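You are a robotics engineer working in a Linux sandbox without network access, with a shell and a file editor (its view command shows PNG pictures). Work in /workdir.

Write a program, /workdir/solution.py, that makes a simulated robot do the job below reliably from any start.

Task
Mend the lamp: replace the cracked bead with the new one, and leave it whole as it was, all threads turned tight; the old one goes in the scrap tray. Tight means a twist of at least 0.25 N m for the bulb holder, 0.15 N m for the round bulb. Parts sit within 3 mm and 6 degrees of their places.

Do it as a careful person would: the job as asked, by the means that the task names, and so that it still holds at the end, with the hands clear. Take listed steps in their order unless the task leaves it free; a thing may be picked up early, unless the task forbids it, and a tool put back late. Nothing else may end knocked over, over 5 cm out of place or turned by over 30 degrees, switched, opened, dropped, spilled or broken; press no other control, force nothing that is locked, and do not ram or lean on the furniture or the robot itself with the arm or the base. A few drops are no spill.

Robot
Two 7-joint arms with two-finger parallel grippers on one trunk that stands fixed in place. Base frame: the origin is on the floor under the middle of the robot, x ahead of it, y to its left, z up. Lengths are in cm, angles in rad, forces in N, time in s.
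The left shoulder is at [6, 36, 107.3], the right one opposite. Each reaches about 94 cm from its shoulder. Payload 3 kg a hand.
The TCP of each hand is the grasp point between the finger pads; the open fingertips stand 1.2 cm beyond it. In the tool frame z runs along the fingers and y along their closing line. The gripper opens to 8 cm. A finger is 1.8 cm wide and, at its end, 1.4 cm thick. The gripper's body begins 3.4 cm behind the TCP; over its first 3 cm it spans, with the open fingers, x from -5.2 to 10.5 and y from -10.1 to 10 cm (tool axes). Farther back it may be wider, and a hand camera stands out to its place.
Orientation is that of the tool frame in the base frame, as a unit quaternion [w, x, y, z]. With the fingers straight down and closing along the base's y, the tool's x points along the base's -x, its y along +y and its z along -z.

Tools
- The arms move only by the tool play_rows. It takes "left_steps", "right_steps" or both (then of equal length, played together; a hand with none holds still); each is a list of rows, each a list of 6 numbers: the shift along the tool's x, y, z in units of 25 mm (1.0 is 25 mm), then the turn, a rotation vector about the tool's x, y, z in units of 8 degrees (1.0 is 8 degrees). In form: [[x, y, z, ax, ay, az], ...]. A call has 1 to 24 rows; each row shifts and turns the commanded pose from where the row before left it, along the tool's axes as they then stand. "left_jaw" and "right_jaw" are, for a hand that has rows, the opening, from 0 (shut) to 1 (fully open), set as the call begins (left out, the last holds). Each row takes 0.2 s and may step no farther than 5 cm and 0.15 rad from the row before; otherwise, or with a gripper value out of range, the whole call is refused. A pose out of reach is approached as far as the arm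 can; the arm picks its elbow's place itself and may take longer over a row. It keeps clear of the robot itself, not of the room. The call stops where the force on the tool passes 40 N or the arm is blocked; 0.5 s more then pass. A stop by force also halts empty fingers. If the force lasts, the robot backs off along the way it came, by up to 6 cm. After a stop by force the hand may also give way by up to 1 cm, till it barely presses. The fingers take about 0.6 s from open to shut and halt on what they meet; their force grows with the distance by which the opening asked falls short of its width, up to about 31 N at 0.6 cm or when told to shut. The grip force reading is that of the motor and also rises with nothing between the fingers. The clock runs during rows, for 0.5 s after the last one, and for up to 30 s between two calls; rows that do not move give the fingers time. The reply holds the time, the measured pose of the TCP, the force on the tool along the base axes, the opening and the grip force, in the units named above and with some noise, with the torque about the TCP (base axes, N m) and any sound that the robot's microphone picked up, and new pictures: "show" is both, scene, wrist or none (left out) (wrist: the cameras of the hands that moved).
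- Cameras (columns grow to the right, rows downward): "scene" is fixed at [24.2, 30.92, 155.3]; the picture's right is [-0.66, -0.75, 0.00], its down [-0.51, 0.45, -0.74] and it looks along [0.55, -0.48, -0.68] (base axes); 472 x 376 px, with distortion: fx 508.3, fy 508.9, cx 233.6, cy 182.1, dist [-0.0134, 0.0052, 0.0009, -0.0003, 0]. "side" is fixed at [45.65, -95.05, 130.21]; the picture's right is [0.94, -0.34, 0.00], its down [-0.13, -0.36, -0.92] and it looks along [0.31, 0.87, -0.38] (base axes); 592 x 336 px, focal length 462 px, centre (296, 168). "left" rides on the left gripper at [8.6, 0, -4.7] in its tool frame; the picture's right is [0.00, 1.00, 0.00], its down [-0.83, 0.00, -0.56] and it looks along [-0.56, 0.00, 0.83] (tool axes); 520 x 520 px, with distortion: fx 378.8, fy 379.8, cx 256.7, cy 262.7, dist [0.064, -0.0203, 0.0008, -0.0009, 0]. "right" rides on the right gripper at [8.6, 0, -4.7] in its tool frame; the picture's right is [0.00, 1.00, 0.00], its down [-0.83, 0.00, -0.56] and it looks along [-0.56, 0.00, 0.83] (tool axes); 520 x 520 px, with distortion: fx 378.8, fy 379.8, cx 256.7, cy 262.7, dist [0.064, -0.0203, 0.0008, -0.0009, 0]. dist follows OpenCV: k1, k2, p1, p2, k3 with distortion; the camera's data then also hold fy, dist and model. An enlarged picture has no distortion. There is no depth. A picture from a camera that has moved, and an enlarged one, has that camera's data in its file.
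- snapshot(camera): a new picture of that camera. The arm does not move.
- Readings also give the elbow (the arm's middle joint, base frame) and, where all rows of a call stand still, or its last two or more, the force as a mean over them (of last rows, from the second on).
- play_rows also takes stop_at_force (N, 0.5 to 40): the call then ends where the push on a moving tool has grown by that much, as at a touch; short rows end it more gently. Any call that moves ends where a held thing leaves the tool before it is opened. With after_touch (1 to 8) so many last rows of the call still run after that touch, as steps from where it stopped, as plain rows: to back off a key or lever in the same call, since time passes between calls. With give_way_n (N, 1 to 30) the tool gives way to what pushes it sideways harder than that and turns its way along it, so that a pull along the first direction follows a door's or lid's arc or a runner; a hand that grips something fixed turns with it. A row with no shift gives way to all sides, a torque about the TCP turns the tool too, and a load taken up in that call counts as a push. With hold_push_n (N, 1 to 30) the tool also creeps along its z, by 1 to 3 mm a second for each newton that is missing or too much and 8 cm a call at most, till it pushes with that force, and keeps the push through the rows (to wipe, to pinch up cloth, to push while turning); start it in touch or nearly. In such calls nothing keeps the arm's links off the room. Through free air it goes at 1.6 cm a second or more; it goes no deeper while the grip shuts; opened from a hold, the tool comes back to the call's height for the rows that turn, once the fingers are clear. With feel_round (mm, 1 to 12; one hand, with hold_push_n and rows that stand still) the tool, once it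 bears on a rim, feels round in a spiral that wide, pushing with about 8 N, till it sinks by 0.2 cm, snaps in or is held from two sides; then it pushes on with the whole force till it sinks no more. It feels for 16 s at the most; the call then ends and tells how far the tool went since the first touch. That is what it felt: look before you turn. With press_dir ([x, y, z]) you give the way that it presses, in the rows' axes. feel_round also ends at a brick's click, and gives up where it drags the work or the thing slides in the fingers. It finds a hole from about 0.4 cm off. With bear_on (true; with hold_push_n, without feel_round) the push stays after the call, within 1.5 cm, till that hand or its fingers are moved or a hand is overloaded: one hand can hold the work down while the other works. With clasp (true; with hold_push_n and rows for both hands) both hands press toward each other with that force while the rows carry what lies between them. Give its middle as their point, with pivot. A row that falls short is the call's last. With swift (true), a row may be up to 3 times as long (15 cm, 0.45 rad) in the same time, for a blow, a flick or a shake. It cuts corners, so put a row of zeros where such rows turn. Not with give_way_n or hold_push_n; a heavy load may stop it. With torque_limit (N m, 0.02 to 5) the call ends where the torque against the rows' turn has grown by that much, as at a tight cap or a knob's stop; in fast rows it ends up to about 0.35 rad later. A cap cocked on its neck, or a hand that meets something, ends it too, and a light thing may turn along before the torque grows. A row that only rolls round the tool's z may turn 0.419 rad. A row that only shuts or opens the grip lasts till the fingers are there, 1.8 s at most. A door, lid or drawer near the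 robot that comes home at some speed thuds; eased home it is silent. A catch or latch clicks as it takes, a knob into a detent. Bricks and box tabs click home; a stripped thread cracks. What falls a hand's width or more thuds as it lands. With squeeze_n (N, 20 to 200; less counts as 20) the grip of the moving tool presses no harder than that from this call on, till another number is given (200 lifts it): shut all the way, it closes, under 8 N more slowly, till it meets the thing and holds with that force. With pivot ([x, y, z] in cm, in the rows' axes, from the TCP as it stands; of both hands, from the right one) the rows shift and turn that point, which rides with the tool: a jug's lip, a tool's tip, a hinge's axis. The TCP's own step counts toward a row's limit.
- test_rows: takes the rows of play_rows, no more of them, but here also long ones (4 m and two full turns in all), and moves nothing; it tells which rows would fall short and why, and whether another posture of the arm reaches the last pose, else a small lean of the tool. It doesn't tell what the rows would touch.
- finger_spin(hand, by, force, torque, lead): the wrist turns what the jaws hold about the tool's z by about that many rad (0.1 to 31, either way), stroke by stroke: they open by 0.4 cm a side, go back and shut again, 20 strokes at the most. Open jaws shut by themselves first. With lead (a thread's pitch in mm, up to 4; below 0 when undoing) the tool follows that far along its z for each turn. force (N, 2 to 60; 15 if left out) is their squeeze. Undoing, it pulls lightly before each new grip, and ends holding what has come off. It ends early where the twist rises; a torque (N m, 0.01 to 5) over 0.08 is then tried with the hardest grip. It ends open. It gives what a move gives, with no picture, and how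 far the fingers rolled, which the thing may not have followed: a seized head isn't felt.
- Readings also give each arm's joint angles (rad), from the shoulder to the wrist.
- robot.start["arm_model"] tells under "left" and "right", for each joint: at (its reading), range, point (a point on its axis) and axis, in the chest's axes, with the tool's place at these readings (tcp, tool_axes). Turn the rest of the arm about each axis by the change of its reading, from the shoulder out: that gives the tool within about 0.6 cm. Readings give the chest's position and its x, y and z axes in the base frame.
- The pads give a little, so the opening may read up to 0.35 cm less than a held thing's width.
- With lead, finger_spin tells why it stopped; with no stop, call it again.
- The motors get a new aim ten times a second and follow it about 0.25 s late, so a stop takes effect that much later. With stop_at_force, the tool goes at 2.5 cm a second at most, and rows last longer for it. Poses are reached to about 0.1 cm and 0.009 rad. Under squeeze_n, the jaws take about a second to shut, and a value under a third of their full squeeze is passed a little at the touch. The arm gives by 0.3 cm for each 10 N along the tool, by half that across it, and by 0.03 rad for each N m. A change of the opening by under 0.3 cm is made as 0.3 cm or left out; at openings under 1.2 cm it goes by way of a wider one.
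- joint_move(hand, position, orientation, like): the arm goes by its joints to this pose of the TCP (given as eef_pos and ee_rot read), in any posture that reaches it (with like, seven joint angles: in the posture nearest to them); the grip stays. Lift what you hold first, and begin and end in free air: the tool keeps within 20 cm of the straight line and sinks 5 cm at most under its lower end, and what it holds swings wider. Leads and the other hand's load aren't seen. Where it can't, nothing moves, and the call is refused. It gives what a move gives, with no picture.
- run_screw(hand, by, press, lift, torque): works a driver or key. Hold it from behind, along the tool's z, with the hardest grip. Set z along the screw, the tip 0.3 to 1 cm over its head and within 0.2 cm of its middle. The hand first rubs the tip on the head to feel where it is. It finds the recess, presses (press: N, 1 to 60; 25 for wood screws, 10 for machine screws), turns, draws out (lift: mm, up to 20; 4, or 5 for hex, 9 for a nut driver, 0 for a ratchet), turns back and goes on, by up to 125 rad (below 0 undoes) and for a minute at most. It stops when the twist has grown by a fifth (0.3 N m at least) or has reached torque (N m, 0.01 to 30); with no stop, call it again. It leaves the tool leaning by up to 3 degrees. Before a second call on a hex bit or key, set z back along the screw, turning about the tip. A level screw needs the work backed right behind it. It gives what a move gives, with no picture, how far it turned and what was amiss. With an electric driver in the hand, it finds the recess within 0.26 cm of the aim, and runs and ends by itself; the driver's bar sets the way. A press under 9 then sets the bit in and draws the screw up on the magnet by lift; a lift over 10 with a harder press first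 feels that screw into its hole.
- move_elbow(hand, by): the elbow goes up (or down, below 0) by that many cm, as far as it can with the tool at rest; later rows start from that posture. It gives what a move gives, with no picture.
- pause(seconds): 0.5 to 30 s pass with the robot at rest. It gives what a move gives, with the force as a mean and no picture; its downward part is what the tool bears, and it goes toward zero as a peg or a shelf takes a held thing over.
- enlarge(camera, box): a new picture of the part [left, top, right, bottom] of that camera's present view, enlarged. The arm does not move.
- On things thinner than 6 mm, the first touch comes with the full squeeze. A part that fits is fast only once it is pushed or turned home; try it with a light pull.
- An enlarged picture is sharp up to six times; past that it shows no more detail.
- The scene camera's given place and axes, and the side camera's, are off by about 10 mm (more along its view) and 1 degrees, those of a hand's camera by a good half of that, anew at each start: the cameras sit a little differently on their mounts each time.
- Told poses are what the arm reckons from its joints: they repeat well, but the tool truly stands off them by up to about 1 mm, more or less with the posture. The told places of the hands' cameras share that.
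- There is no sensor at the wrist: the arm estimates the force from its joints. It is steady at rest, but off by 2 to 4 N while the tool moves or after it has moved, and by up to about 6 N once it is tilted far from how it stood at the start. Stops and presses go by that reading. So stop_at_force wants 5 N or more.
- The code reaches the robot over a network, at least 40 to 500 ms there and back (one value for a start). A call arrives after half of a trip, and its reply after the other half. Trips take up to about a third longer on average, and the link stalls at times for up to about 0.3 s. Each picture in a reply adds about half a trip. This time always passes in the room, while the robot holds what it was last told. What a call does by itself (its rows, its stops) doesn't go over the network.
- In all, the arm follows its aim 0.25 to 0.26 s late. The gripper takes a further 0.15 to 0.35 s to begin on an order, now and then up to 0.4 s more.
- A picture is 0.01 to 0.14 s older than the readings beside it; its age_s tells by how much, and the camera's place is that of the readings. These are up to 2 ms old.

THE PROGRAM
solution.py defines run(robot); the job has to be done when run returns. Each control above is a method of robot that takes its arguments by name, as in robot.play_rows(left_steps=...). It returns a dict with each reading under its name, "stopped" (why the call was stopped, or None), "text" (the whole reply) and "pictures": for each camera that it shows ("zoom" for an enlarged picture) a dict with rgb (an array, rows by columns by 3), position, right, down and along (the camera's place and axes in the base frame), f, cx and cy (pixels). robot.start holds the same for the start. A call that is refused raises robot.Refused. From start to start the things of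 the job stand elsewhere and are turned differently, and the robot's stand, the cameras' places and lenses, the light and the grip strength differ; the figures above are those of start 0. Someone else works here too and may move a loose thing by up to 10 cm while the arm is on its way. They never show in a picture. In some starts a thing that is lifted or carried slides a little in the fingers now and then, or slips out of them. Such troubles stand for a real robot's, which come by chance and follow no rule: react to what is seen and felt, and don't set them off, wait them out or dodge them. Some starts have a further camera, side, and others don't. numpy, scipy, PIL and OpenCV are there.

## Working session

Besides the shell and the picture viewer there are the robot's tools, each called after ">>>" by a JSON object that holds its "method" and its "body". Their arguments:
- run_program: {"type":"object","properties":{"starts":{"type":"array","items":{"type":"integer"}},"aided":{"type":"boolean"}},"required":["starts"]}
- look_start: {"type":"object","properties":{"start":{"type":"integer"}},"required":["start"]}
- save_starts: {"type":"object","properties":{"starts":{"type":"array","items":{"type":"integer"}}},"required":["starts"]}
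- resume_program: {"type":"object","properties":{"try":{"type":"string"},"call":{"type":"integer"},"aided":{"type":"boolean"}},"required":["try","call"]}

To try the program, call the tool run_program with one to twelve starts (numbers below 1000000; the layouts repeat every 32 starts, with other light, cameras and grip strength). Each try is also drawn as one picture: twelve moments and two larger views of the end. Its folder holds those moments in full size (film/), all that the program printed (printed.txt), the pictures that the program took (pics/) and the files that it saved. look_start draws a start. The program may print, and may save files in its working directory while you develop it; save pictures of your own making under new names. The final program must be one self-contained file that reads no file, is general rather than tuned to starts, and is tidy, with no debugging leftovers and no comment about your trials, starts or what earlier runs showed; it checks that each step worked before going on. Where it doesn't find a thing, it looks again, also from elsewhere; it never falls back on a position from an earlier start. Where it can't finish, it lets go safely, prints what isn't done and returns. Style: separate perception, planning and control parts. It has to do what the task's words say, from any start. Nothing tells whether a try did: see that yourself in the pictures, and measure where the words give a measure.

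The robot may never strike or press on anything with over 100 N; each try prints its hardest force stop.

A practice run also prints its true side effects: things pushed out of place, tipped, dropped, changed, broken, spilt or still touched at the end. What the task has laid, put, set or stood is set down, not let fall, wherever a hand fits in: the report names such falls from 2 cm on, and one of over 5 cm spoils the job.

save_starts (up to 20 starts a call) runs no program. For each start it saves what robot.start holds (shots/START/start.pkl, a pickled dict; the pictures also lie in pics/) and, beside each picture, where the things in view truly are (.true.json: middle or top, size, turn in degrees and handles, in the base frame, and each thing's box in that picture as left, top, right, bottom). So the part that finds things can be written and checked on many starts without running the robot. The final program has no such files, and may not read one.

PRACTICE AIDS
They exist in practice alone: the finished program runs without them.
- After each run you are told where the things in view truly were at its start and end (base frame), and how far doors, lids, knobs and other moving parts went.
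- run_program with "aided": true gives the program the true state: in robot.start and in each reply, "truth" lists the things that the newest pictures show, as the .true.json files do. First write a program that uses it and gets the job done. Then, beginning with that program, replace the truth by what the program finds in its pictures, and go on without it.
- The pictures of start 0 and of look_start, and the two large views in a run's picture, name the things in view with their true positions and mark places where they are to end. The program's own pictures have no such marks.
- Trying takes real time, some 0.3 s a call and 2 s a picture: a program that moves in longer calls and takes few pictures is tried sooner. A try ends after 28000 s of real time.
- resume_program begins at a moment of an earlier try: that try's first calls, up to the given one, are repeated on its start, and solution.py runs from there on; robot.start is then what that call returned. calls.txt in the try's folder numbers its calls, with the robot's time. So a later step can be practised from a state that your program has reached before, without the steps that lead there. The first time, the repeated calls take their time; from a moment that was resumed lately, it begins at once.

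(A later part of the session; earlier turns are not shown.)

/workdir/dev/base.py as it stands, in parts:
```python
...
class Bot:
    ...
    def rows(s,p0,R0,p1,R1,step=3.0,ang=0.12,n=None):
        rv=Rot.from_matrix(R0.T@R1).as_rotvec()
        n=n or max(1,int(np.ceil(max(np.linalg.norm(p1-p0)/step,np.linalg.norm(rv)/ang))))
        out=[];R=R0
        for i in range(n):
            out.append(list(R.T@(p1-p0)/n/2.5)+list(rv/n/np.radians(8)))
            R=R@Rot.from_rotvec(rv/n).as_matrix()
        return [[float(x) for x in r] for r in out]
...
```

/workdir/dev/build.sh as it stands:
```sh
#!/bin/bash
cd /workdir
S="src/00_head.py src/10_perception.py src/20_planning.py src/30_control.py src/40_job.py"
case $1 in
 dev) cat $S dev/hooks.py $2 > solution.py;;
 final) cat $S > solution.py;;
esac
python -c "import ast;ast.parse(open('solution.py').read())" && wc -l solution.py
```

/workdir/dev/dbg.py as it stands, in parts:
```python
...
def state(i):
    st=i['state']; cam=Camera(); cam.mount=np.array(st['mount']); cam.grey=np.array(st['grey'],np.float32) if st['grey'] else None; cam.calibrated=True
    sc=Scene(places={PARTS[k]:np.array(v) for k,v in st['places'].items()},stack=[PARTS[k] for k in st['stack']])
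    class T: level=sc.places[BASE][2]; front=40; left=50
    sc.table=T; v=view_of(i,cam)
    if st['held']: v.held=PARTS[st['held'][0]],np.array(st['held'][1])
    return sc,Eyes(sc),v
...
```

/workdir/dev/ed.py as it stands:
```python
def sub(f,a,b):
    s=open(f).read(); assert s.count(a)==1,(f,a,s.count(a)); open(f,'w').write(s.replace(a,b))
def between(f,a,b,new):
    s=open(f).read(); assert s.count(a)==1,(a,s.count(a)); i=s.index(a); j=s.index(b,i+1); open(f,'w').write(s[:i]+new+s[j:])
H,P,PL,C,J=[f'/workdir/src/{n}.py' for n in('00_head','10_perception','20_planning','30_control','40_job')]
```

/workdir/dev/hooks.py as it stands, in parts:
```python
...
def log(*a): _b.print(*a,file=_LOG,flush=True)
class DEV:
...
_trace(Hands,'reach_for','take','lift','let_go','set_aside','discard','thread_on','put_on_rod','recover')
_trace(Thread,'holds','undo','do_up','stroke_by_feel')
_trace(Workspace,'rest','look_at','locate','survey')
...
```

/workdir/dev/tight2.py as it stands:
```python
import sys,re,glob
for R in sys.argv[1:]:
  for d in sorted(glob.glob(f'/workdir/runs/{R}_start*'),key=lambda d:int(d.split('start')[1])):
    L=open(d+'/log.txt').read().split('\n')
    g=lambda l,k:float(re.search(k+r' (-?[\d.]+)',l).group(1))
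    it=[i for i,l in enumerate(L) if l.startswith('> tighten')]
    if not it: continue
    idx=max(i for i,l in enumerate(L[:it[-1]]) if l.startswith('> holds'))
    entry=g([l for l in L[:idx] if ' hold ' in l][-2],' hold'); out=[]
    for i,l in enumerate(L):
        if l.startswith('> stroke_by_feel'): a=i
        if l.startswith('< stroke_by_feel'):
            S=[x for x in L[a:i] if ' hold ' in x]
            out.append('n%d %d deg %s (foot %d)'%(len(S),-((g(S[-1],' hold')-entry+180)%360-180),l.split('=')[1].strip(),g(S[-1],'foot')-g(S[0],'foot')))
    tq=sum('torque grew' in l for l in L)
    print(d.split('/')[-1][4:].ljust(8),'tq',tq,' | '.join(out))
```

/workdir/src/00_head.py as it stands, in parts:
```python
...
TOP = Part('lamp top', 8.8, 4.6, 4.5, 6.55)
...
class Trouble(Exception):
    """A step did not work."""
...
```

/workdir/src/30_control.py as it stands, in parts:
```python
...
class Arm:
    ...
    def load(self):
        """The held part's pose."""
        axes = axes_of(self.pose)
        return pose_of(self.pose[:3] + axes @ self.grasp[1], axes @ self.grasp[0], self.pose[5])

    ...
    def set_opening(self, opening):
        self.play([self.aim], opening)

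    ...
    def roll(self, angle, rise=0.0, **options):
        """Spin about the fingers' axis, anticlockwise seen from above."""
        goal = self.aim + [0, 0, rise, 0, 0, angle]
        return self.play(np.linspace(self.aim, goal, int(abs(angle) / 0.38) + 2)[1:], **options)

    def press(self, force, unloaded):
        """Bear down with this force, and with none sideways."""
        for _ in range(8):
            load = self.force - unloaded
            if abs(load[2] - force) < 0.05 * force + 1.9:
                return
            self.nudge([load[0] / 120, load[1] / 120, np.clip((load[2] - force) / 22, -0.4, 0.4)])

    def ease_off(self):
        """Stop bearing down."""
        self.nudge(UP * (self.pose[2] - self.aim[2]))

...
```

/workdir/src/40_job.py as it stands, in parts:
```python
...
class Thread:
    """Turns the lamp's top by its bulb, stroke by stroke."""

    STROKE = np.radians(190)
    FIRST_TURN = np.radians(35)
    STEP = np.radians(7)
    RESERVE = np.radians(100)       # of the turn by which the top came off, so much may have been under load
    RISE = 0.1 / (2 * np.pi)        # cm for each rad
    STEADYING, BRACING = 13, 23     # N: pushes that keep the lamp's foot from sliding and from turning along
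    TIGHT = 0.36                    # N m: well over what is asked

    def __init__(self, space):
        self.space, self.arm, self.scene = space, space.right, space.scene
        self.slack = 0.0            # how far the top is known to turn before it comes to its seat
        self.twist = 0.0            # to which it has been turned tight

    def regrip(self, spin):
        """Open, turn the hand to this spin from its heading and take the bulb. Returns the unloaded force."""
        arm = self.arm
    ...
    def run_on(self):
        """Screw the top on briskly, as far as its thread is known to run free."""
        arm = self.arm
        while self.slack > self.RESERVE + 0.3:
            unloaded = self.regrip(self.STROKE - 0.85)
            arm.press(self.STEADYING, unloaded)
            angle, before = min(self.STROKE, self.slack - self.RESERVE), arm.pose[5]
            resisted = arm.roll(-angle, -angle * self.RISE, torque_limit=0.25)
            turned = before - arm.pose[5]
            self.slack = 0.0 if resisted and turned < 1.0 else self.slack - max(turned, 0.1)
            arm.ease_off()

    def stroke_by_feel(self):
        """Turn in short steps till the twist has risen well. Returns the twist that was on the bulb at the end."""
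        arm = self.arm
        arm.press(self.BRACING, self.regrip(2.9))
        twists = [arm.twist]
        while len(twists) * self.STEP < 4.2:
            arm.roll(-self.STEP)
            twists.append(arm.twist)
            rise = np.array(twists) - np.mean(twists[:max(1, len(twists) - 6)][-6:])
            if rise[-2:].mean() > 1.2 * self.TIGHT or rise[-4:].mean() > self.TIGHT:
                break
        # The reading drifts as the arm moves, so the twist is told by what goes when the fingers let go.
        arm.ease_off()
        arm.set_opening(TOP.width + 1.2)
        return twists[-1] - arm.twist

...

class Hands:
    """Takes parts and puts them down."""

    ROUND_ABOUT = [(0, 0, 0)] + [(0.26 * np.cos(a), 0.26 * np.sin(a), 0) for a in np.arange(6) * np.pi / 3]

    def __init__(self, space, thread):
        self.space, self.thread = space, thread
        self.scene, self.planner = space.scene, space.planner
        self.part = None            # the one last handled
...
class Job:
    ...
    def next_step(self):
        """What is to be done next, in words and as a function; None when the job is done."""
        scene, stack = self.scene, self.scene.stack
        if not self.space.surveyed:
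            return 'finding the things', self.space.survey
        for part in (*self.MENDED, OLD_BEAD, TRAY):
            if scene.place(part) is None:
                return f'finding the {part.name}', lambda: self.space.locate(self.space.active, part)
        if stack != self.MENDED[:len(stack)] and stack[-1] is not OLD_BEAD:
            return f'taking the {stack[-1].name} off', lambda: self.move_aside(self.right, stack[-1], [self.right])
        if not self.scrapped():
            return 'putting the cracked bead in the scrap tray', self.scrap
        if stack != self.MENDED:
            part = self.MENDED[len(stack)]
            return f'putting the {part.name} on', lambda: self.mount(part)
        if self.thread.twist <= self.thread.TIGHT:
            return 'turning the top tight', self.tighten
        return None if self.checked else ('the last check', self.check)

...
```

```bash
cd /workdir && python - <<'E'
import sys; sys.path.insert(0,'dev')
from ed import *
sub(J,"    STEP = np.radians(7)\n","    STEP = np.radians(8)\n")
sub(J,"""    STEADYING, BRACING = 13, 23     # N: pushes that keep the lamp's foot from sliding and from turning along
    TIGHT = 0.36                    # N m: well over what is asked
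""","""    STEADYING, BRACING = 13, 26     # N: pushes that keep the lamp's foot from sliding and from turning along
    SNUG = 0.25                     # N m: a twist that tells that the top has come to its seat
    # Friction may be part of the twist, so far more is wanted than the task asks; less with each further step.
    TIGHT = (0.52, 0.46, 0.40, 0.34)
""")
sub(J,"self.slack = 0.0 if resisted and turned < 1.0 else","self.slack = 0.0 if resisted and turned < 0.5 else")
between(J,"    def stroke_by_feel(self):","class Hands:",'''    def turn_by_feel(self, steps):
        """Turn by so many short steps, or till the twist rises. Returns the twist that was on the bulb at the end."""
        arm = self.arm
        arm.press(self.BRACING, self.regrip(2.9))
        twists = [arm.twist]
        for _ in range(steps):
            arm.roll(-self.STEP)
            twists.append(arm.twist)
            if np.mean(twists[-2:]) - np.mean(twists[:-5][-6:] or twists[:1]) > 1.1 * self.SNUG:
                break
        # The reading drifts as the arm moves, so the twist is told by what goes when the fingers let go.
        arm.ease_off()
        arm.set_opening(TOP.width + 1.2)
        return twists[-1] - arm.twist

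    def do_up(self):
        """Screw the top on and turn it tight. The twist goes through the bulb, which gets as tight."""
        self.run_on()
        for _ in range(12):
            twist = self.turn_by_feel(30)
            for wanted in self.TIGHT:
                if twist > wanted:
                    self.twist = twist
                    return
                if twist < self.SNUG:
                    break
                twist = self.turn_by_feel(1)
        raise Trouble('the bulb holder does not get tight')


''')
sub(J,"        if self.thread.twist <= self.thread.TIGHT:\n","        if not self.thread.twist:\n")
sub('dev/hooks.py',"'stroke_by_feel'","'turn_by_feel'")
E
sed -i 's/stroke_by_feel/turn_by_feel/g' dev/tight2.py; cat dev/resume_base.py dev/x1.py; grep -n "slipped\|left the tool" runs/02[0-4]_start*/log.txt | grep -v "^runs/[^:]*:[0-9]*:!" | cut -c1-140 | head -20
```

```text
ARM_MODEL={'left': {'at': [0.26791, -0.41504, 0.13491, 2.36108, 0.05829, 1.19258, 0.36966], 'range': [[-2.86234, 2.86234], [-1.72788, 1.72788], [-2.86234, 2.86234], [0.10472, 3.03687], [-2.86234, 2.86234], [-0.57596, 3.12414], [-3.64774, 2.07694]], 'point': [[6.0, 36.0, 0.0], [6.0, 36.0, 0.0], [-6.29, 39.37, 28.92], [0.63, 36.32, 32.21], [36.57, 21.87, 25.7], [36.57, 21.87, 25.7], [44.77, 18.69, 15.0]], 'axis': [[0.0, 0.0, -1.0], [0.2647, 0.9643, 0.0], [0.3889, -0.1068, -0.9151], [0.3811, 0.923, 0.0543], [-0.8665, 0.3361, 0.369], [0.3616, 0.9323, 0.0], [-0.0002, 0.0, 1.0]], 'slides': [False, False, False, False, False, False, False], 'tcp': [44.77, 18.69, 5.0], 'tool_axes': [[-1.0, 0.0002, -0.0002], [0.0002, 1.0, 0.0], [0.0002, 0.0, -1.0]]}, 'right': {'at': [0.26651, 0.00524, 0.13683, 1.94866, -0.00471, 1.18892, 0.40038], 'range': [[-2.86234, 2.86234], [-1.72788, 1.72788], [-2.86234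, 2.86234], [0.10472, 3.03687], [-2.86234, 2.86234], [-0.57596, 3.12414], [-3.64774, 2.07694]], 'point': [[6.0, -36.0, 0.0], [6.0, -36.0, 0.0], [6.16, -35.96, 31.6], [13.75, -32.72, 31.56], [49.34, -17.53, 24.86], [49.34, -17.53, 24.86], [57.43, -14.1, 14.15]], 'axis': [[0.0, 0.0, 1.0], [-0.2633, 0.9647, 0.0], [0.005, 0.0014, 1.0], [-0.3924, 0.9198, 0.0007], [0.853, 0.3642, -0.3737], [-0.394, 0.9191, -0.0037], [0.0004, -0.0039, -1.0]], 'slides': [False, False, False, False, False, False, False], 'tcp': [57.44, -14.14, 4.15], 'tool_axes': [[-1.0, -0.0046, -0.0004], [-0.0046, 1.0, -0.0039], [0.0004, -0.0039, -1.0]]}}
def resumed(robot):
    if 'arm_model' not in robot.start: robot.start['arm_model']=ARM_MODEL
    return Spy(robot)
def tr(*parts): return ' | '.join('%s %s t%s z%s'%(p.name,DEV.truth[TRUE_NAME[p]]['centre'],DEV.truth[TRUE_NAME[p]].get('tilt'),DEV.truth[TRUE_NAME[p]].get('foot_top_z',[0])[0]) for p in parts)
def run(robot):
    spy=resumed(robot); J=Job(spy); arm=J.right; arm.aim=arm.pose.copy()
    o=spy.snapshot(camera='scene'); log(tr(TOP,BASE))
    c=upright([68.53,3.53,93.85],arm.pose[5]); c[3:5]=arm.pose[3:5]
    def probe(d,force=12):
        arm.settle(shifted(c,[*d,0]),0.04)
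        p=arm.pose[:2]-c[:2]
        arm.feel_toward(shifted(arm.aim,-1.3*UP),0.1,force)
        z=arm.pose[2]; q=arm.pose[:2]-c[:2]; F=arm.force; spy.snapshot(camera='scene'); t=tr(TOP,BASE)
        held=arm.feel_toward(at_height(arm.aim,c[2]),0.1,6) and arm.feel_toward(at_height(arm.aim,c[2]),0.1,6)
        log('PROBE',d,p,q,'z %.2f'%z,F,t,'HELD' if held else '')
        return held
    for d in [(0,0),(.1,0),(-.1,0),(0,.1),(0,-.1),(.2,0),(-.2,0),(0,.2),(0,-.2),(.3,0),(-.3,0),(0,.3),(0,-.3),(.45,0),(-.45,0),(0,.45),(0,-.45),(0,0)]:
        if probe(d): break
runs/020_start1/log.txt:192:      [131] 262.8 r n11 stop_at_force=8 [68.51  3.44 88.39] F [0.3 0.  0.1] M -0.25 w 0.0 q4 1.34 q7 0.14 stoppe
runs/020_start11/log.txt:216:      [144] 238.9 r n19 stop_at_force=8 [ 63.44 -15.3   85.81] F [-0.7 -1.4 -1.5] M 0.06 w 0.98 q4 1.97 q7 0.33
runs/020_start3/log.txt:144:      [100] 167.2 r n19  [ 75.98 -35.16  96.87] F [ 0.8  0.  -1.5] M -0.04 w 0.0 q4 1.51 q7 -0.75 heard: thud st
runs/020_start5/log.txt:303:      [193] 304.8 r n20  [ 65.41 -47.19  91.45] F [-0.9 -0.7  1. ] M 0.1 w 0.0 q4 2.01 q7 -0.04 stopped in row 5
runs/020_start9/log.txt:214:      [142] 226.9 r n19 stop_at_force=8 [ 67.74 -30.1   88.02] F [-2.8 -0.3 -0.2] M -0.1 w 2.83 q4 1.94 q7 0.25 
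runs/024_start18/log.txt:214:      [138] 270.1 r n19  [ 69.41 -52.17  88.96] F [0.6 0.8 0.8] M -0.09 w 0.0 q4 1.80 q7 -0.34 heard: thud stop
```

```bash
cd /workdir && cat > dev/mkdrop.py <<'E'
import pickle,sys,json
S=json.loads(sys.argv[1]); M={}
for n,v in S.items():
    st=pickle.load(open(f'/workdir/shots/{int(n)%32}/start.pkl','rb')); M[int(n)]=(list(st['right_eef_pos'])+list(st['left_eef_pos']),v)
open('/workdir/dev/drop.py','w').write('SCEN=%r\n'%M+'''
def _dropper(r,k,state={}):
    if 'mine' not in state:
        here=np.r_[r.start['right_eef_pos'],r.start['left_eef_pos']]
        n=min(SCEN,key=lambda n:np.abs(np.array(SCEN[n][0])-here).sum()); state['mine']=list(SCEN[n][1]); log('SCENARIO',n,state['mine'],np.abs(np.array(SCEN[n][0])-here).sum())
    J=DEV.job
    if J is None or not state['mine']: return
    a=J.space.active; name,label,frac=state['mine'][0]; key=a.side+'_steps'; rows=k.get(key)
    if not a.held or a.held.name!=name or DEV.label[-1].split()[0]!=label or not rows or len(rows)<6: return
    state['mine'].pop(0); n=min(int(frac*len(rows)),len(rows)-1)
    if n: r.play_rows(**{key:rows[:n]})
    o=r.play_rows(**{key:(rows[n:n+3]+[[0]*6]*3)[:3],a.side+'_jaw':(a.width+1.2)/8})
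    log('DROPPED',name,label,o[a.side+'_eef_pos'],[l for l in o['text'].split('\\n') if 'heard' in l])
    k[key]=(rows[n+3:]+[[0]*6]*4)[:24]; k[a.side+'_jaw']=0.
DEV.before.append(_dropper)
''')
E
python dev/mkdrop.py '{"0":[["lamp top","set_aside",0.55]],"2":[["lamp top","set_aside",0.0]],"5":[["lamp top","put_on_rod",0.5]],"6":[["collar","set_aside",0.4],["ring","put_on_rod",0.6]],"9":[["ring","set_aside",0.35],["collar","put_on_rod",0.6]],"10":[["cracked bead","discard",0.4],["new bead","put_on_rod",0.6]],"11":[["collar","lift",0.5],["ring","lift",0.9],["cracked bead","lift",0.5]],"12":[["new bead","put_on_rod",0.8],["ring","put_on_rod",0.8]],"29":[["collar","set_aside",0.25],["cracked bead","discard",0.8]],"30":[["ring","set_aside",0.25],["collar","put_on_rod",0.8]],"1":[["lamp top","put_on_rod",0.75]],"13":[["lamp top","lift",0.5],["new bead","thread_on",0.0]]}' && dev/build.sh dev dev/drop.py
```

```text
1730 solution.py
```

>>> {"method": "run_program", "body": {"starts": [0,2,5,6,9,10,11,12,29,30,1,13], "aided": true}}

```text
start 0: the program ran to its end; ended at 1209 s after 572 calls; force stops 0; side effects: none; picture: runs/025_start0/film.png
truly, at the start (base frame, cm): marble lamp foot middle [70.8, -19.7, 80.5], turned -109.0 degrees; orange bead middle [70.6, -19.6, 77.9], turned -109.0 degrees; brass ring middle [70.6, -19.6, 80.1], turned -109.0 degrees; new bead middle [71.9, 0.8, 75.7], turned 101.0 degrees; brass ring middle [70.6, -19.6, 84.5], turned -109.0 degrees; black collar middle [70.6, -19.6, 85.6], turned -109.0 degrees; green enamel shade middle [70.6, -19.6, 89.1], turned -109.0 degrees; bulb holder middle [70.6, -19.6, 87.9], turned -109.0 degrees; round bulb middle [70.6, -19.6, 91.5], turned -109.0 degrees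; cracked bead middle [70.6, -19.6, 82.3], turned -109.0 degrees; scrap top [86.3, -7.6, 74.4], turned -60.0 degrees
truly, at the end (base frame, cm): marble lamp foot middle [70.7, -19.8, 80.5], turned -104.0 degrees; orange bead middle [70.5, -19.8, 77.9], turned -104.0 degrees; brass ring middle [70.5, -19.8, 80.1], turned -104.0 degrees; new bead middle [70.5, -19.8, 82.3], turned 5.0 degrees; brass ring middle [70.6, -19.8, 84.5], turned -132.0 degrees; black collar middle [70.5, -19.8, 85.6], turned -116.0 degrees; green enamel shade middle [70.6, -19.8, 89.1], turned -22.0 degrees; bulb holder middle [70.5, -19.8, 87.9], turned -8.0 degrees; round bulb middle [70.5, -19.8, 91.5], turned -8.0 degrees; cracked bead middle [85.6, -7.7, 76.1], turned 119.0 degrees; scrap top [86.3, -7.6, 74.4], turned -60.0 degrees; drying tea towel middle [68.9, 39.8, 118.6], its own corners [[69.4, 28.9, 106.8], [69.6, 50.9, 108.5], [68.3, 49.8, 107.4], [68.7, 27.9, 109.3]], 6% lying open
Trouble with taking the lamp top off: the lamp top slipped out of the fingers.
Trouble with putting the ring on: the fingers missed the ring.
Trouble with putting the lamp top on: something is in the way wherever the lamp top is to stand.
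Trouble with putting the lamp top on: the fingers did not get round the lamp top.
The lamp is mended, tight to 0.55 N m, and the cracked bead is in the scrap tray.

start 2: the program ran to its end; ended at 2018 s after 640 calls; force stops 0; side effects: none; picture: runs/025_start2/film.png
truly, at the start (base frame, cm): marble lamp foot middle [78.6, -6.7, 80.5], turned -77.0 degrees; orange bead middle [78.4, -6.8, 77.9], turned -77.0 degrees; brass ring middle [78.4, -6.8, 80.1], turned -77.0 degrees; new bead middle [58.1, 6.2, 75.7], turned -109.0 degrees; brass ring middle [78.4, -6.8, 84.5], turned -77.0 degrees; black collar middle [78.4, -6.8, 85.6], turned -77.0 degrees; green enamel shade middle [78.4, -6.8, 89.1], turned -77.0 degrees; bulb holder middle [78.4, -6.8, 87.9], turned -77.0 degrees; round bulb middle [78.4, -6.8, 91.5], turned -77.0 degrees; cracked bead middle [78.4, -6.8, 82.3], turned -77.0 degrees; scrap top [74.3, 8.0, 74.4], turned 114.0 degrees; drying tea towel middle [63.9, 49.8, 118.6], its own corners [[64.4, 38.9, 106.8], [64.6, 60.9, 108.5], [63.3, 59.8, 107.4], [63.7, 37.9, 109.3]], 6% lying open; drying tea towel middle [72.0, 49.1, 95.2], its own corners [[73.3, 36.8, 85.4], [73.2, 59.2, 85.2], [71.4, 60.7, 84.1], [71.3, 38.3, 83.9]], 5% lying open; scrap tray middle [74.3, 8.0, 75.1], turned 114.0 degrees
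truly, at the end (base frame, cm): marble lamp foot middle [78.4, -6.6, 80.5], turned -75.0 degrees; orange bead middle [78.2, -6.6, 77.9], turned -75.0 degrees; brass ring middle [78.1, -6.6, 80.1], turned -75.0 degrees; new bead middle [78.2, -6.7, 82.3], turned -171.0 degrees; brass ring middle [78.2, -6.6, 84.5], turned -85.0 degrees; black collar middle [78.2, -6.6, 85.6], turned -85.0 degrees; green enamel shade middle [67.9, -8.4, 77.8], turned -128.0 degrees; bulb holder middle [69.8, -8.1, 79.7], turned -164.0 degrees; round bulb middle [67.2, -8.4, 77.1], turned -164.0 degrees; cracked bead middle [75.7, 7.9, 76.1], turned -15.0 degrees; scrap top [74.3, 8.0, 74.4], turned 114.0 degrees; drying tea towel middle [63.9, 49.8, 118.6], its own corners [[64.4, 38.9, 106.8], [64.6, 60.9, 108.5], [63.3, 59.8, 107.4], [63.7, 37.9, 109.3]], 6% lying open; drying tea towel middle [72.0, 49.1, 95.2], its own corners [[73.3, 36.8, 85.4], [73.2, 59.2, 85.2], [71.4, 60.7, 84.1], [71.3, 38.3, 83.9]], 5% lying open
Trouble with taking the lamp top off: the lamp top slipped out of the fingers.
Trouble with putting the lamp top on: there is no room to take the lamp top.
Trouble in recovering: the lamp top is nowhere to be seen.
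Trouble with putting the lamp top on: the lamp top is nowhere to be seen.
Trouble in recovering: the lamp top is nowhere to be seen.
Trouble with putting the lamp top on: there is no room to take the lamp top.
Trouble in recovering: the lamp top is nowhere to be seen.
Trouble with putting the lamp top on: there is no room to take the lamp top.
Trouble in recovering: the lamp top is nowhere to be seen.
Trouble with putting the lamp top on: the lamp top is nowhere to be seen.
Trouble with putting the lamp top on: there is no room to take the lamp top.
Trouble in recovering: the lamp top is nowhere to be seen.
The lamp is not mended: the work stopped at finding the lamp top.

start 5: the program ran to its end; ended at 690 s after 431 calls; force stops 0; side effects: none; picture: runs/025_start5/film.png
truly, at the start (base frame, cm): marble lamp foot middle [80.1, -11.3, 80.5], turned -107.0 degrees; orange bead middle [79.9, -11.2, 77.9], turned -107.0 degrees; brass ring middle [79.9, -11.2, 80.1], turned -107.0 degrees; new bead middle [65.2, -7.8, 75.7], turned -94.0 degrees; brass ring middle [79.9, -11.2, 84.5], turned -107.0 degrees; black collar middle [79.9, -11.2, 85.6], turned -107.0 degrees; green enamel shade middle [79.9, -11.2, 89.1], turned -107.0 degrees; bulb holder middle [79.9, -11.2, 87.9], turned -107.0 degrees; round bulb middle [79.9, -11.2, 91.5], turned -107.0 degrees; cracked bead middle [79.9, -11.2, 82.3], turned -107.0 degrees; scrap top [79.7, 3.1, 74.4], turned -94.0 degrees; drying tea towel middle [63.9, 44.8, 118.6], its own corners [[64.4, 33.9, 106.8], [64.6, 55.9, 108.5], [63.3, 54.8, 107.4], [63.7, 32.9, 109.3]], 6% lying open
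truly, at the end (base frame, cm): marble lamp foot middle [81.0, -10.5, 80.5], turned -119.0 degrees; orange bead middle [80.9, -10.4, 77.9], turned -119.0 degrees; brass ring middle [80.9, -10.4, 80.1], turned -119.0 degrees; new bead middle [80.9, -10.4, 82.3], turned -94.0 degrees; brass ring middle [80.9, -10.4, 84.5], turned -119.0 degrees; black collar middle [80.9, -10.4, 85.6], turned -119.0 degrees; green enamel shade middle [80.9, -10.4, 89.1], turned 136.0 degrees; bulb holder middle [80.9, -10.4, 87.9], turned 144.0 degrees; round bulb middle [80.9, -10.4, 91.5], turned 144.0 degrees; cracked bead middle [79.1, 2.5, 76.1], turned -32.0 degrees; scrap top [79.7, 3.1, 74.4], turned -94.0 degrees; drying tea towel middle [63.9, 44.8, 118.6], its own corners [[64.4, 33.9, 106.8], [64.6, 55.9, 108.5], [63.3, 54.8, 107.4], [63.7, 32.9, 109.3]], 6% lying open; drying tea towel middle [72.0, 44.1, 95.2], its own corners [[73.3, 31.8, 85.4], [73.2, 54.2, 85.2], [71.4, 55.7, 84.1], [71.3, 33.3, 83.9]], 5% lying open
Trouble with putting the lamp top on: the lamp top slipped out of the fingers.
The lamp is mended, tight to 0.53 N m, and the cracked bead is in the scrap tray.

start 6: the program ran to its end; ended at 597 s after 303 calls; force stops 0; side effects: none; picture: runs/025_start6/film.png
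truly, at the start (base frame, cm): marble lamp foot middle [74.0, -18.9, 80.5], turned -87.0 degrees; orange bead middle [73.8, -18.9, 77.9], turned -87.0 degrees; brass ring middle [73.8, -18.9, 80.1], turned -87.0 degrees; new bead middle [70.9, -6.6, 75.7], turned 109.0 degrees; brass ring middle [73.8, -18.9, 84.5], turned -87.0 degrees; black collar middle [73.8, -18.9, 85.6], turned -87.0 degrees; green enamel shade middle [73.8, -18.9, 89.1], turned -87.0 degrees; bulb holder middle [73.8, -18.9, 87.9], turned -87.0 degrees; round bulb middle [73.8, -18.9, 91.5], turned -87.0 degrees; cracked bead middle [73.8, -18.9, 82.3], turned -87.0 degrees; scrap top [86.9, -6.2, 74.4], turned -90.0 degrees
truly, at the end (base frame, cm): marble lamp foot middle [74.5, -18.8, 80.5], turned -90.0 degrees; orange bead middle [74.3, -18.8, 77.9], turned -90.0 degrees; brass ring middle [74.4, -18.8, 80.1], turned -91.0 degrees; new bead middle [74.3, -18.8, 82.3], turned 31.0 degrees; brass ring middle [74.4, -18.9, 84.5], turned -95.0 degrees; black collar middle [83.5, -53.3, 76.2], turned 135.0 degrees; green enamel shade middle [69.8, -33.9, 76.9], turned 179.0 degrees; bulb holder middle [69.8, -34.0, 75.7], turned -160.0 degrees; round bulb middle [69.8, -34.0, 79.3], turned -160.0 degrees; cracked bead middle [87.1, -5.9, 76.1], turned 157.0 degrees; scrap top [86.9, -6.2, 74.4], turned -90.0 degrees; drying tea towel middle [68.9, 39.8, 118.6], its own corners [[69.4, 28.9, 106.8], [69.6, 50.9, 108.5], [68.3, 49.8, 107.4], [68.7, 27.9, 109.3]], 6% lying open
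Trouble with taking the collar off: the collar slipped out of the fingers.
Trouble with putting the ring on: the ring slipped out of the fingers.
Trouble with putting the collar on: there is no room to take the collar.
Trouble with putting the collar on: there is no room to take the collar.
Trouble with putting the collar on: there is no room to take the collar.
Trouble with putting the collar on: there is no room to take the collar.
The lamp is not mended: the work stopped at putting the collar on.

start 9: the program ran to its end; ended at 930 s after 546 calls; force stops 0; side effects: none; picture: runs/025_start9/film.png
truly, at the start (base frame, cm): marble lamp foot middle [68.0, -30.3, 80.5], turned -75.0 degrees; orange bead middle [67.8, -30.3, 77.9], turned -75.0 degrees; brass ring middle [67.8, -30.3, 80.1], turned -75.0 degrees; new bead middle [72.5, -18.3, 75.7], turned -115.0 degrees; brass ring middle [67.8, -30.3, 84.5], turned -75.0 degrees; black collar middle [67.8, -30.3, 85.6], turned -75.0 degrees; green enamel shade middle [67.8, -30.3, 89.1], turned -75.0 degrees; bulb holder middle [67.8, -30.3, 87.9], turned -75.0 degrees; round bulb middle [67.8, -30.3, 91.5], turned -75.0 degrees; cracked bead middle [67.8, -30.3, 82.3], turned -75.0 degrees; scrap top [83.1, -14.7, 74.4], turned -99.0 degrees; drying tea towel middle [63.9, 34.8, 118.6], its own corners [[64.4, 23.9, 106.8], [64.6, 45.9, 108.5], [63.3, 44.8, 107.4], [63.7, 22.9, 109.3]], 6% lying open; drying tea towel middle [72.0, 34.1, 95.2], its own corners [[73.3, 21.8, 85.4], [73.2, 44.2, 85.2], [71.4, 45.7, 84.1], [71.3, 23.3, 83.9]], 5% lying open
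truly, at the end (base frame, cm): marble lamp foot middle [68.0, -29.6, 80.5], turned -72.0 degrees; orange bead middle [67.8, -29.6, 77.9], turned -71.0 degrees; brass ring middle [67.8, -29.7, 80.1], turned -71.0 degrees; new bead middle [67.8, -29.6, 82.3], turned 165.0 degrees; brass ring middle [67.8, -29.6, 84.5], turned -141.0 degrees; black collar middle [67.8, -29.6, 85.6], turned -10.0 degrees; green enamel shade middle [67.8, -29.6, 89.1], turned 7.0 degrees; bulb holder middle [67.8, -29.7, 87.9], turned 29.0 degrees; round bulb middle [67.8, -29.7, 91.5], turned 29.0 degrees; cracked bead middle [82.8, -14.6, 76.6], turned -152.0 degrees; scrap top [83.1, -14.7, 74.4], turned -99.0 degrees; drying tea towel middle [63.9, 34.8, 118.6], its own corners [[64.4, 23.9, 106.8], [64.6, 45.9, 108.5], [63.3, 44.8, 107.4], [63.7, 22.9, 109.3]], 6% lying open; drying tea towel middle [72.0, 34.1, 95.2], its own corners [[73.3, 21.8, 85.4], [73.2, 44.2, 85.2], [71.4, 45.7, 84.1], [71.3, 23.3, 83.9]], 5% lying open
Trouble with taking the ring off: the ring slipped out of the fingers.
Trouble with putting the collar on: the collar slipped out of the fingers.
Trouble with putting the lamp top on: the lamp top is stuck.
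The lamp is mended, tight to 0.54 N m, and the cracked bead is in the scrap tray.

start 10: the program ran to its end; ended at 985 s after 508 calls; force stops 0; side effects: none; picture: runs/025_start10/film.png
truly, at the start (base frame, cm): marble lamp foot middle [72.4, -13.3, 80.5], turned -60.0 degrees; orange bead middle [72.2, -13.4, 77.9], turned -60.0 degrees; brass ring middle [72.2, -13.4, 80.1], turned -60.0 degrees; new bead middle [68.9, 4.3, 75.7], turned 5.0 degrees; brass ring middle [72.2, -13.4, 84.5], turned -60.0 degrees; black collar middle [72.2, -13.4, 85.6], turned -60.0 degrees; green enamel shade middle [72.2, -13.4, 89.1], turned -60.0 degrees; bulb holder middle [72.2, -13.4, 87.9], turned -60.0 degrees; round bulb middle [72.2, -13.4, 91.5], turned -60.0 degrees; cracked bead middle [72.2, -13.4, 82.3], turned -60.0 degrees; scrap top [86.7, 2.9, 74.4], turned -85.0 degrees; drying tea towel middle [68.9, 44.8, 118.6], its own corners [[69.4, 33.9, 106.8], [69.6, 55.9, 108.5], [68.3, 54.8, 107.4], [68.7, 32.9, 109.3]], 6% lying open; silver valve middle [85.2, -44.7, 79.1], turned -90.0 degrees; drying tea towel middle [77.0, 44.1, 95.2], its own corners [[78.3, 31.8, 85.4], [78.2, 54.2, 85.2], [76.4, 55.7, 84.1], [76.3, 33.3, 83.9]], 5% lying open; silver valve middle [85.2, -51.3, 79.1], turned -90.0 degrees; bulb stand middle [85.0, -23.0, 75.0], turned -90.0 degrees
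truly, at the end (base frame, cm): marble lamp foot middle [71.8, -13.1, 80.5], turned -65.0 degrees; orange bead middle [71.6, -13.2, 77.9], turned -65.0 degrees; brass ring middle [71.6, -13.2, 80.1], turned -65.0 degrees; new bead middle [71.6, -13.1, 82.3], turned -24.0 degrees; brass ring middle [71.6, -13.2, 84.5], turned -87.0 degrees; black collar middle [71.7, -13.2, 85.6], turned -65.0 degrees; green enamel shade middle [71.7, -13.2, 89.1], turned -175.0 degrees; bulb holder middle [71.6, -13.2, 87.9], turned -168.0 degrees; round bulb middle [71.6, -13.2, 91.5], turned -168.0 degrees; cracked bead middle [88.3, 5.0, 76.1], turned 176.0 degrees; scrap top [87.7, 4.4, 74.4], turned -83.0 degrees; drying tea towel middle [68.9, 44.8, 118.6], its own corners [[69.4, 33.9, 106.8], [69.6, 55.9, 108.5], [68.3, 54.8, 107.4], [68.7, 32.9, 109.3]], 6% lying open; drying tea towel middle [77.0, 44.1, 95.2], its own corners [[78.3, 31.8, 85.4], [78.2, 54.2, 85.2], [76.4, 55.7, 84.1], [76.3, 33.3, 83.9]], 5% lying open
Trouble with putting the cracked bead in the scrap tray: the cracked bead slipped out of the fingers.
Trouble with putting the cracked bead in the scrap tray: there is no room to reach the scrap tray.
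Trouble with putting the new bead on: the new bead slipped out of the fingers.
The lamp is mended, tight to 0.68 N m, and the cracked bead is in the scrap tray.

start 11: the program ran to its end; ended at 726 s after 447 calls; force stops 0; side effects: none; picture: runs/025_start11/film.png
truly, at the start (base frame, cm): marble lamp foot middle [63.5, -15.5, 80.5], turned -122.0 degrees; orange bead middle [63.4, -15.4, 77.9], turned -122.0 degrees; brass ring middle [63.4, -15.4, 80.1], turned -122.0 degrees; new bead middle [78.0, 3.7, 75.7], turned -45.0 degrees; brass ring middle [63.4, -15.4, 84.5], turned -122.0 degrees; black collar middle [63.4, -15.4, 85.6], turned -122.0 degrees; green enamel shade middle [63.4, -15.4, 89.1], turned -122.0 degrees; bulb holder middle [63.4, -15.4, 87.9], turned -122.0 degrees; round bulb middle [63.4, -15.4, 91.5], turned -122.0 degrees; cracked bead middle [63.4, -15.4, 82.3], turned -122.0 degrees; scrap top [79.7, -8.6, 74.4], turned 99.0 degrees; silver valve middle [80.2, -44.7, 79.1], turned -90.0 degrees; silver valve middle [80.2, -51.3, 79.1], turned -90.0 degrees; orange valve middle [87.4, -41.4, 79.1], turned -90.0 degrees
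truly, at the end (base frame, cm): marble lamp foot middle [64.2, -14.3, 80.5], turned -120.0 degrees; orange bead middle [64.0, -14.2, 77.9], turned -119.0 degrees; brass ring middle [64.0, -14.2, 80.1], turned -120.0 degrees; new bead middle [64.0, -14.3, 82.3], turned -64.0 degrees; brass ring middle [64.0, -14.2, 84.5], turned -137.0 degrees; black collar middle [64.0, -14.2, 85.6], turned -119.0 degrees; green enamel shade middle [64.0, -14.2, 89.1], turned 123.0 degrees; bulb holder middle [64.0, -14.2, 87.9], turned 129.0 degrees; round bulb middle [64.0, -14.2, 91.5], turned 129.0 degrees; cracked bead middle [81.1, -9.4, 76.1], turned -100.0 degrees; scrap top [79.7, -8.6, 74.4], turned 99.0 degrees; drying tea towel middle [63.9, 44.8, 118.6], its own corners [[64.4, 33.9, 106.8], [64.6, 55.9, 108.5], [63.3, 54.8, 107.4], [63.7, 32.9, 109.3]], 6% lying open; drying tea towel middle [72.0, 44.1, 95.2], its own corners [[73.3, 31.8, 85.4], [73.2, 54.2, 85.2], [71.4, 55.7, 84.1], [71.3, 33.3, 83.9]], 5% lying open
Trouble with taking the collar off: the collar slipped out of the fingers.
Trouble with taking the ring off: the ring slipped out of the fingers.
Trouble with putting the cracked bead in the scrap tray: the cracked bead slipped out of the fingers.
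The lamp is mended, tight to 0.52 N m, and the cracked bead is in the scrap tray.

start 12: the program ran to its end; ended at 1241 s after 530 calls; force stops 0; side effects: bl bead on the floor; picture: runs/025_start12/film.png
truly, at the start (base frame, cm): marble lamp foot middle [76.5, -7.1, 80.5], turned -91.0 degrees; orange bead middle [76.3, -7.1, 77.9], turned -91.0 degrees; brass ring middle [76.3, -7.1, 80.1], turned -91.0 degrees; new bead middle [65.0, 10.9, 75.7], turned -110.0 degrees; brass ring middle [76.3, -7.1, 84.5], turned -91.0 degrees; black collar middle [76.3, -7.1, 85.6], turned -91.0 degrees; green enamel shade middle [76.3, -7.1, 89.1], turned -91.0 degrees; bulb holder middle [76.3, -7.1, 87.9], turned -91.0 degrees; round bulb middle [76.3, -7.1, 91.5], turned -91.0 degrees; cracked bead middle [76.3, -7.1, 82.3], turned -91.0 degrees; scrap top [78.3, 6.4, 74.4], turned 84.0 degrees; silver valve middle [80.2, -39.7, 79.1], turned -90.0 degrees; drying tea towel middle [63.9, 49.8, 118.6], its own corners [[64.4, 38.9, 106.8], [64.6, 60.9, 108.5], [63.3, 59.8, 107.4], [63.7, 37.9, 109.3]], 6% lying open; silver valve middle [80.2, -46.3, 79.1], turned -90.0 degrees; orange valve middle [87.4, -36.4, 79.1], turned -90.0 degrees; silver valve middle [87.4, -43.0, 79.1], turned -90.0 degrees
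truly, at the end (base frame, cm): 
Trouble with putting the new bead on: the new bead slipped out of the fingers.
Trouble in recovering: the new bead is nowhere to be seen.
Trouble with finding the new bead: the new bead is nowhere to be seen.
Trouble in recovering: the new bead is nowhere to be seen.
Trouble with finding the new bead: the new bead is nowhere to be seen.
Trouble in recovering: the new bead is nowhere to be seen.
Trouble with finding the new bead: the new bead is nowhere to be seen.
Trouble in recovering: the new bead is nowhere to be seen.
Trouble with finding the new bead: the new bead is nowhere to be seen.
Trouble in recovering: the new bead is nowhere to be seen.
The lamp is not mended: the work stopped at finding the new bead.

start 29: the program ran to its end; ended at 826 s after 453 calls; force stops 0; side effects: none; picture: runs/025_start29/film.png
truly, at the start (base frame, cm): marble lamp foot middle [69.6, -18.2, 80.5], turned -92.0 degrees; orange bead middle [69.4, -18.2, 77.9], turned -92.0 degrees; brass ring middle [69.4, -18.2, 80.1], turned -92.0 degrees; new bead middle [64.5, -2.7, 75.7], turned -162.0 degrees; brass ring middle [69.4, -18.2, 84.5], turned -92.0 degrees; black collar middle [69.4, -18.2, 85.6], turned -92.0 degrees; green enamel shade middle [69.4, -18.2, 89.1], turned -92.0 degrees; bulb holder middle [69.4, -18.2, 87.9], turned -92.0 degrees; round bulb middle [69.4, -18.2, 91.5], turned -92.0 degrees; cracked bead middle [69.4, -18.2, 82.3], turned -92.0 degrees; scrap top [77.9, -4.9, 74.4], turned 0.0 degrees; drying tea towel middle [63.9, 39.8, 118.6], its own corners [[64.4, 28.9, 106.8], [64.6, 50.9, 108.5], [63.3, 49.8, 107.4], [63.7, 27.9, 109.3]], 6% lying open; drying tea towel middle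 [72.0, 39.1, 95.2], its own corners [[73.3, 26.8, 85.4], [73.2, 49.2, 85.2], [71.4, 50.7, 84.1], [71.3, 28.3, 83.9]], 5% lying open
truly, at the end (base frame, cm): marble lamp foot middle [70.2, -17.6, 80.5], turned -99.0 degrees; orange bead middle [70.0, -17.6, 77.9], turned -99.0 degrees; brass ring middle [70.1, -17.5, 80.1], turned -99.0 degrees; new bead middle [70.0, -17.5, 82.3], turned 156.0 degrees; brass ring middle [70.0, -17.5, 84.5], turned -143.0 degrees; black collar middle [70.0, -17.5, 85.6], turned 46.0 degrees; green enamel shade middle [70.0, -17.6, 89.1], turned 157.0 degrees; bulb holder middle [70.0, -17.6, 87.9], turned 165.0 degrees; round bulb middle [70.0, -17.6, 91.5], turned 165.0 degrees; cracked bead middle [78.7, -3.2, 76.1], turned 107.0 degrees; scrap top [78.3, -3.5, 74.4], turned -8.0 degrees; drying tea towel middle [63.9, 39.8, 118.6], its own corners [[64.4, 28.9, 106.8], [64.6, 50.9, 108.5], [63.3, 49.8, 107.4], [63.7, 27.9, 109.3]], 6% lying open; drying tea towel middle [72.0, 39.1, 95.2], its own corners [[73.3, 26.8, 85.4], [73.2, 49.2, 85.2], [71.4, 50.7, 84.1], [71.3, 28.3, 83.9]], 5% lying open
Trouble with taking the collar off: the collar slipped out of the fingers.
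Trouble with putting the cracked bead in the scrap tray: the cracked bead slipped out of the fingers.
The lamp is mended, tight to 0.55 N m, and the cracked bead is in the scrap tray.

start 30: the program ran to its end; ended at 430 s after 234 calls; force stops 0; side effects: none; picture: runs/025_start30/film.png
truly, at the start (base frame, cm): marble lamp foot middle [69.0, -8.1, 80.5], turned -106.0 degrees; orange bead middle [68.8, -8.0, 77.9], turned -106.0 degrees; brass ring middle [68.8, -8.0, 80.1], turned -106.0 degrees; new bead middle [64.9, 4.9, 75.7], turned -178.0 degrees; brass ring middle [68.8, -8.0, 84.5], turned -106.0 degrees; black collar middle [68.8, -8.0, 85.6], turned -106.0 degrees; green enamel shade middle [68.8, -8.0, 89.1], turned -106.0 degrees; bulb holder middle [68.8, -8.0, 87.9], turned -106.0 degrees; round bulb middle [68.8, -8.0, 91.5], turned -106.0 degrees; cracked bead middle [68.8, -8.0, 82.3], turned -106.0 degrees; scrap top [83.1, -1.9, 74.4], turned -86.0 degrees; drying tea towel middle [63.9, 44.8, 118.6], its own corners [[64.4, 33.9, 106.8], [64.6, 55.9, 108.5], [63.3, 54.8, 107.4], [63.7, 32.9, 109.3]], 6% lying open; drying tea towel middle [72.0, 44.1, 95.2], its own corners [[73.3, 31.8, 85.4], [73.2, 54.2, 85.2], [71.4, 55.7, 84.1], [71.3, 33.3, 83.9]], 5% lying open
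truly, at the end (base frame, cm): marble lamp foot middle [69.4, -8.0, 80.5], turned -106.0 degrees; orange bead middle [69.2, -7.9, 77.9], turned -106.0 degrees; brass ring middle [69.2, -8.0, 80.1], turned -105.0 degrees; new bead middle [69.1, -7.9, 82.3], turned 114.0 degrees; brass ring middle [69.6, -15.4, 74.5], turned -172.0 degrees; black collar middle [64.4, -39.2, 74.6], turned 175.0 degrees; green enamel shade middle [67.6, -24.5, 76.9], turned 161.0 degrees; bulb holder middle [67.6, -24.5, 75.7], turned -180.0 degrees; round bulb middle [67.6, -24.5, 79.3], turned -180.0 degrees; cracked bead middle [82.3, -1.3, 76.1], turned 111.0 degrees; scrap top [83.1, -1.9, 74.4], turned -86.0 degrees; drying tea towel middle [63.9, 44.8, 118.6], its own corners [[64.4, 33.9, 106.8], [64.6, 55.9, 108.5], [63.3, 54.8, 107.4], [63.7, 32.9, 109.3]], 6% lying open; drying tea towel middle [72.0, 44.1, 95.2], its own corners [[73.3, 31.8, 85.4], [73.2, 54.2, 85.2], [71.4, 55.7, 84.1], [71.3, 33.3, 83.9]], 5% lying open
Trouble with taking the ring off: the ring slipped out of the fingers.
Trouble with putting the ring on: there is no room to take the ring.
Trouble with putting the ring on: there is no room to take the ring.
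Trouble with putting the ring on: there is no room to take the ring.
Trouble with putting the ring on: there is no room to take the ring.
The lamp is not mended: the work stopped at putting the ring on.

start 1: the program ran to its end; ended at 912 s after 354 calls; force stops 0; side effects: none; picture: runs/025_start1/film.png
truly, at the start (base frame, cm): marble lamp foot middle [68.6, 3.4, 80.5], turned -100.0 degrees; orange bead middle [68.4, 3.5, 77.9], turned -100.0 degrees; brass ring middle [68.4, 3.5, 80.1], turned -100.0 degrees; new bead middle [60.5, 16.6, 75.7], turned 178.0 degrees; brass ring middle [68.4, 3.5, 84.5], turned -100.0 degrees; black collar middle [68.4, 3.5, 85.6], turned -100.0 degrees; green enamel shade middle [68.4, 3.5, 89.1], turned -100.0 degrees; bulb holder middle [68.4, 3.5, 87.9], turned -100.0 degrees; round bulb middle [68.4, 3.5, 91.5], turned -100.0 degrees; cracked bead middle [68.4, 3.5, 82.3], turned -100.0 degrees; scrap top [82.4, 12.7, 74.4], turned -86.0 degrees; drying tea towel middle [63.9, 54.8, 118.6], its own corners [[64.4, 43.9, 106.8], [64.6, 65.9, 108.5], [63.3, 64.8, 107.4], [63.7, 42.9, 109.3]], 6% lying open; bulb stand middle [80.0, -13.0, 75.0], turned -90.0 degrees; silver valve middle [80.2, -34.7, 79.1], turned -90.0 degrees
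truly, at the end (base frame, cm): marble lamp foot middle [68.5, 3.6, 80.5], turned -98.0 degrees; orange bead middle [68.3, 3.6, 77.9], turned -98.0 degrees; brass ring middle [68.3, 3.6, 80.1], turned -98.0 degrees; new bead middle [68.4, 3.6, 82.3], turned 167.0 degrees; brass ring middle [68.4, 3.6, 84.5], turned 138.0 degrees; black collar middle [68.3, 3.6, 85.6], turned -95.0 degrees; green enamel shade middle [74.2, -15.5, 77.7], turned -148.0 degrees; bulb holder middle [74.5, -17.0, 79.1], turned -171.0 degrees; round bulb middle [73.9, -14.1, 76.9], turned -171.0 degrees; cracked bead middle [83.4, 13.6, 76.1], turned -9.0 degrees; scrap top [82.4, 12.7, 74.4], turned -86.0 degrees; drying tea towel middle [63.9, 54.8, 118.6], its own corners [[64.4, 43.9, 106.8], [64.6, 65.9, 108.5], [63.3, 64.8, 107.4], [63.7, 42.9, 109.3]], 6% lying open; drying tea towel middle [72.0, 54.1, 95.2], its own corners [[73.3, 41.8, 85.4], [73.2, 64.2, 85.2], [71.4, 65.7, 84.1], [71.3, 43.3, 83.9]], 5% lying open
Trouble with putting the lamp top on: the lamp top slipped out of the fingers.
Trouble in recovering: the lamp top is nowhere to be seen.
Trouble with putting the lamp top on: there is no room to take the lamp top.
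Trouble with putting the lamp top on: there is no room to take the lamp top.
Trouble with putting the lamp top on: there is no room to take the lamp top.
Trouble with putting the lamp top on: there is no room to take the lamp top.
The lamp is not mended: the work stopped at putting the lamp top on.

start 13: the program ran to its end; ended at 791 s after 421 calls; force stops 0; side effects: none; picture: runs/025_start13/film.png
truly, at the start (base frame, cm): marble lamp foot middle [71.0, -17.4, 80.5], turned -80.0 degrees; orange bead middle [70.8, -17.4, 77.9], turned -80.0 degrees; brass ring middle [70.8, -17.4, 80.1], turned -80.0 degrees; new bead middle [71.8, -4.9, 75.7], turned -137.0 degrees; brass ring middle [70.8, -17.4, 84.5], turned -80.0 degrees; black collar middle [70.8, -17.4, 85.6], turned -80.0 degrees; green enamel shade middle [70.8, -17.4, 89.1], turned -80.0 degrees; bulb holder middle [70.8, -17.4, 87.9], turned -80.0 degrees; round bulb middle [70.8, -17.4, 91.5], turned -80.0 degrees; cracked bead middle [70.8, -17.4, 82.3], turned -80.0 degrees; scrap top [84.3, -13.3, 74.4], turned -95.0 degrees; drying tea towel middle [68.9, 34.8, 118.6], its own corners [[69.4, 23.9, 106.8], [69.6, 45.9, 108.5], [68.3, 44.8, 107.4], [68.7, 22.9, 109.3]], 6% lying open; drying tea towel middle [77.0, 34.1, 95.2], its own corners [[78.3, 21.8, 85.4], [78.2, 44.2, 85.2], [76.4, 45.7, 84.1], [76.3, 23.3, 83.9]], 5% lying open
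truly, at the end (base frame, cm): marble lamp foot middle [71.0, -16.7, 80.5], turned -77.0 degrees; orange bead middle [70.8, -16.8, 77.9], turned -77.0 degrees; brass ring middle [70.8, -16.8, 80.1], turned -78.0 degrees; new bead middle [70.8, -16.8, 82.3], turned -172.0 degrees; brass ring middle [70.8, -16.8, 84.5], turned -79.0 degrees; black collar middle [70.8, -16.8, 85.6], turned -80.0 degrees; green enamel shade middle [70.8, -16.7, 89.1], turned 168.0 degrees; bulb holder middle [70.8, -16.8, 87.9], turned 175.0 degrees; round bulb middle [70.8, -16.8, 91.5], turned 175.0 degrees; cracked bead middle [85.5, -14.1, 76.1], turned -79.0 degrees; scrap top [84.4, -13.3, 74.4], turned -95.0 degrees; drying tea towel middle [68.9, 34.8, 118.6], its own corners [[69.4, 23.9, 106.8], [69.6, 45.9, 108.5], [68.3, 44.8, 107.4], [68.7, 22.9, 109.3]], 6% lying open
The lamp is mended, tight to 0.57 N m, and the cracked bead is in the scrap tray.
```

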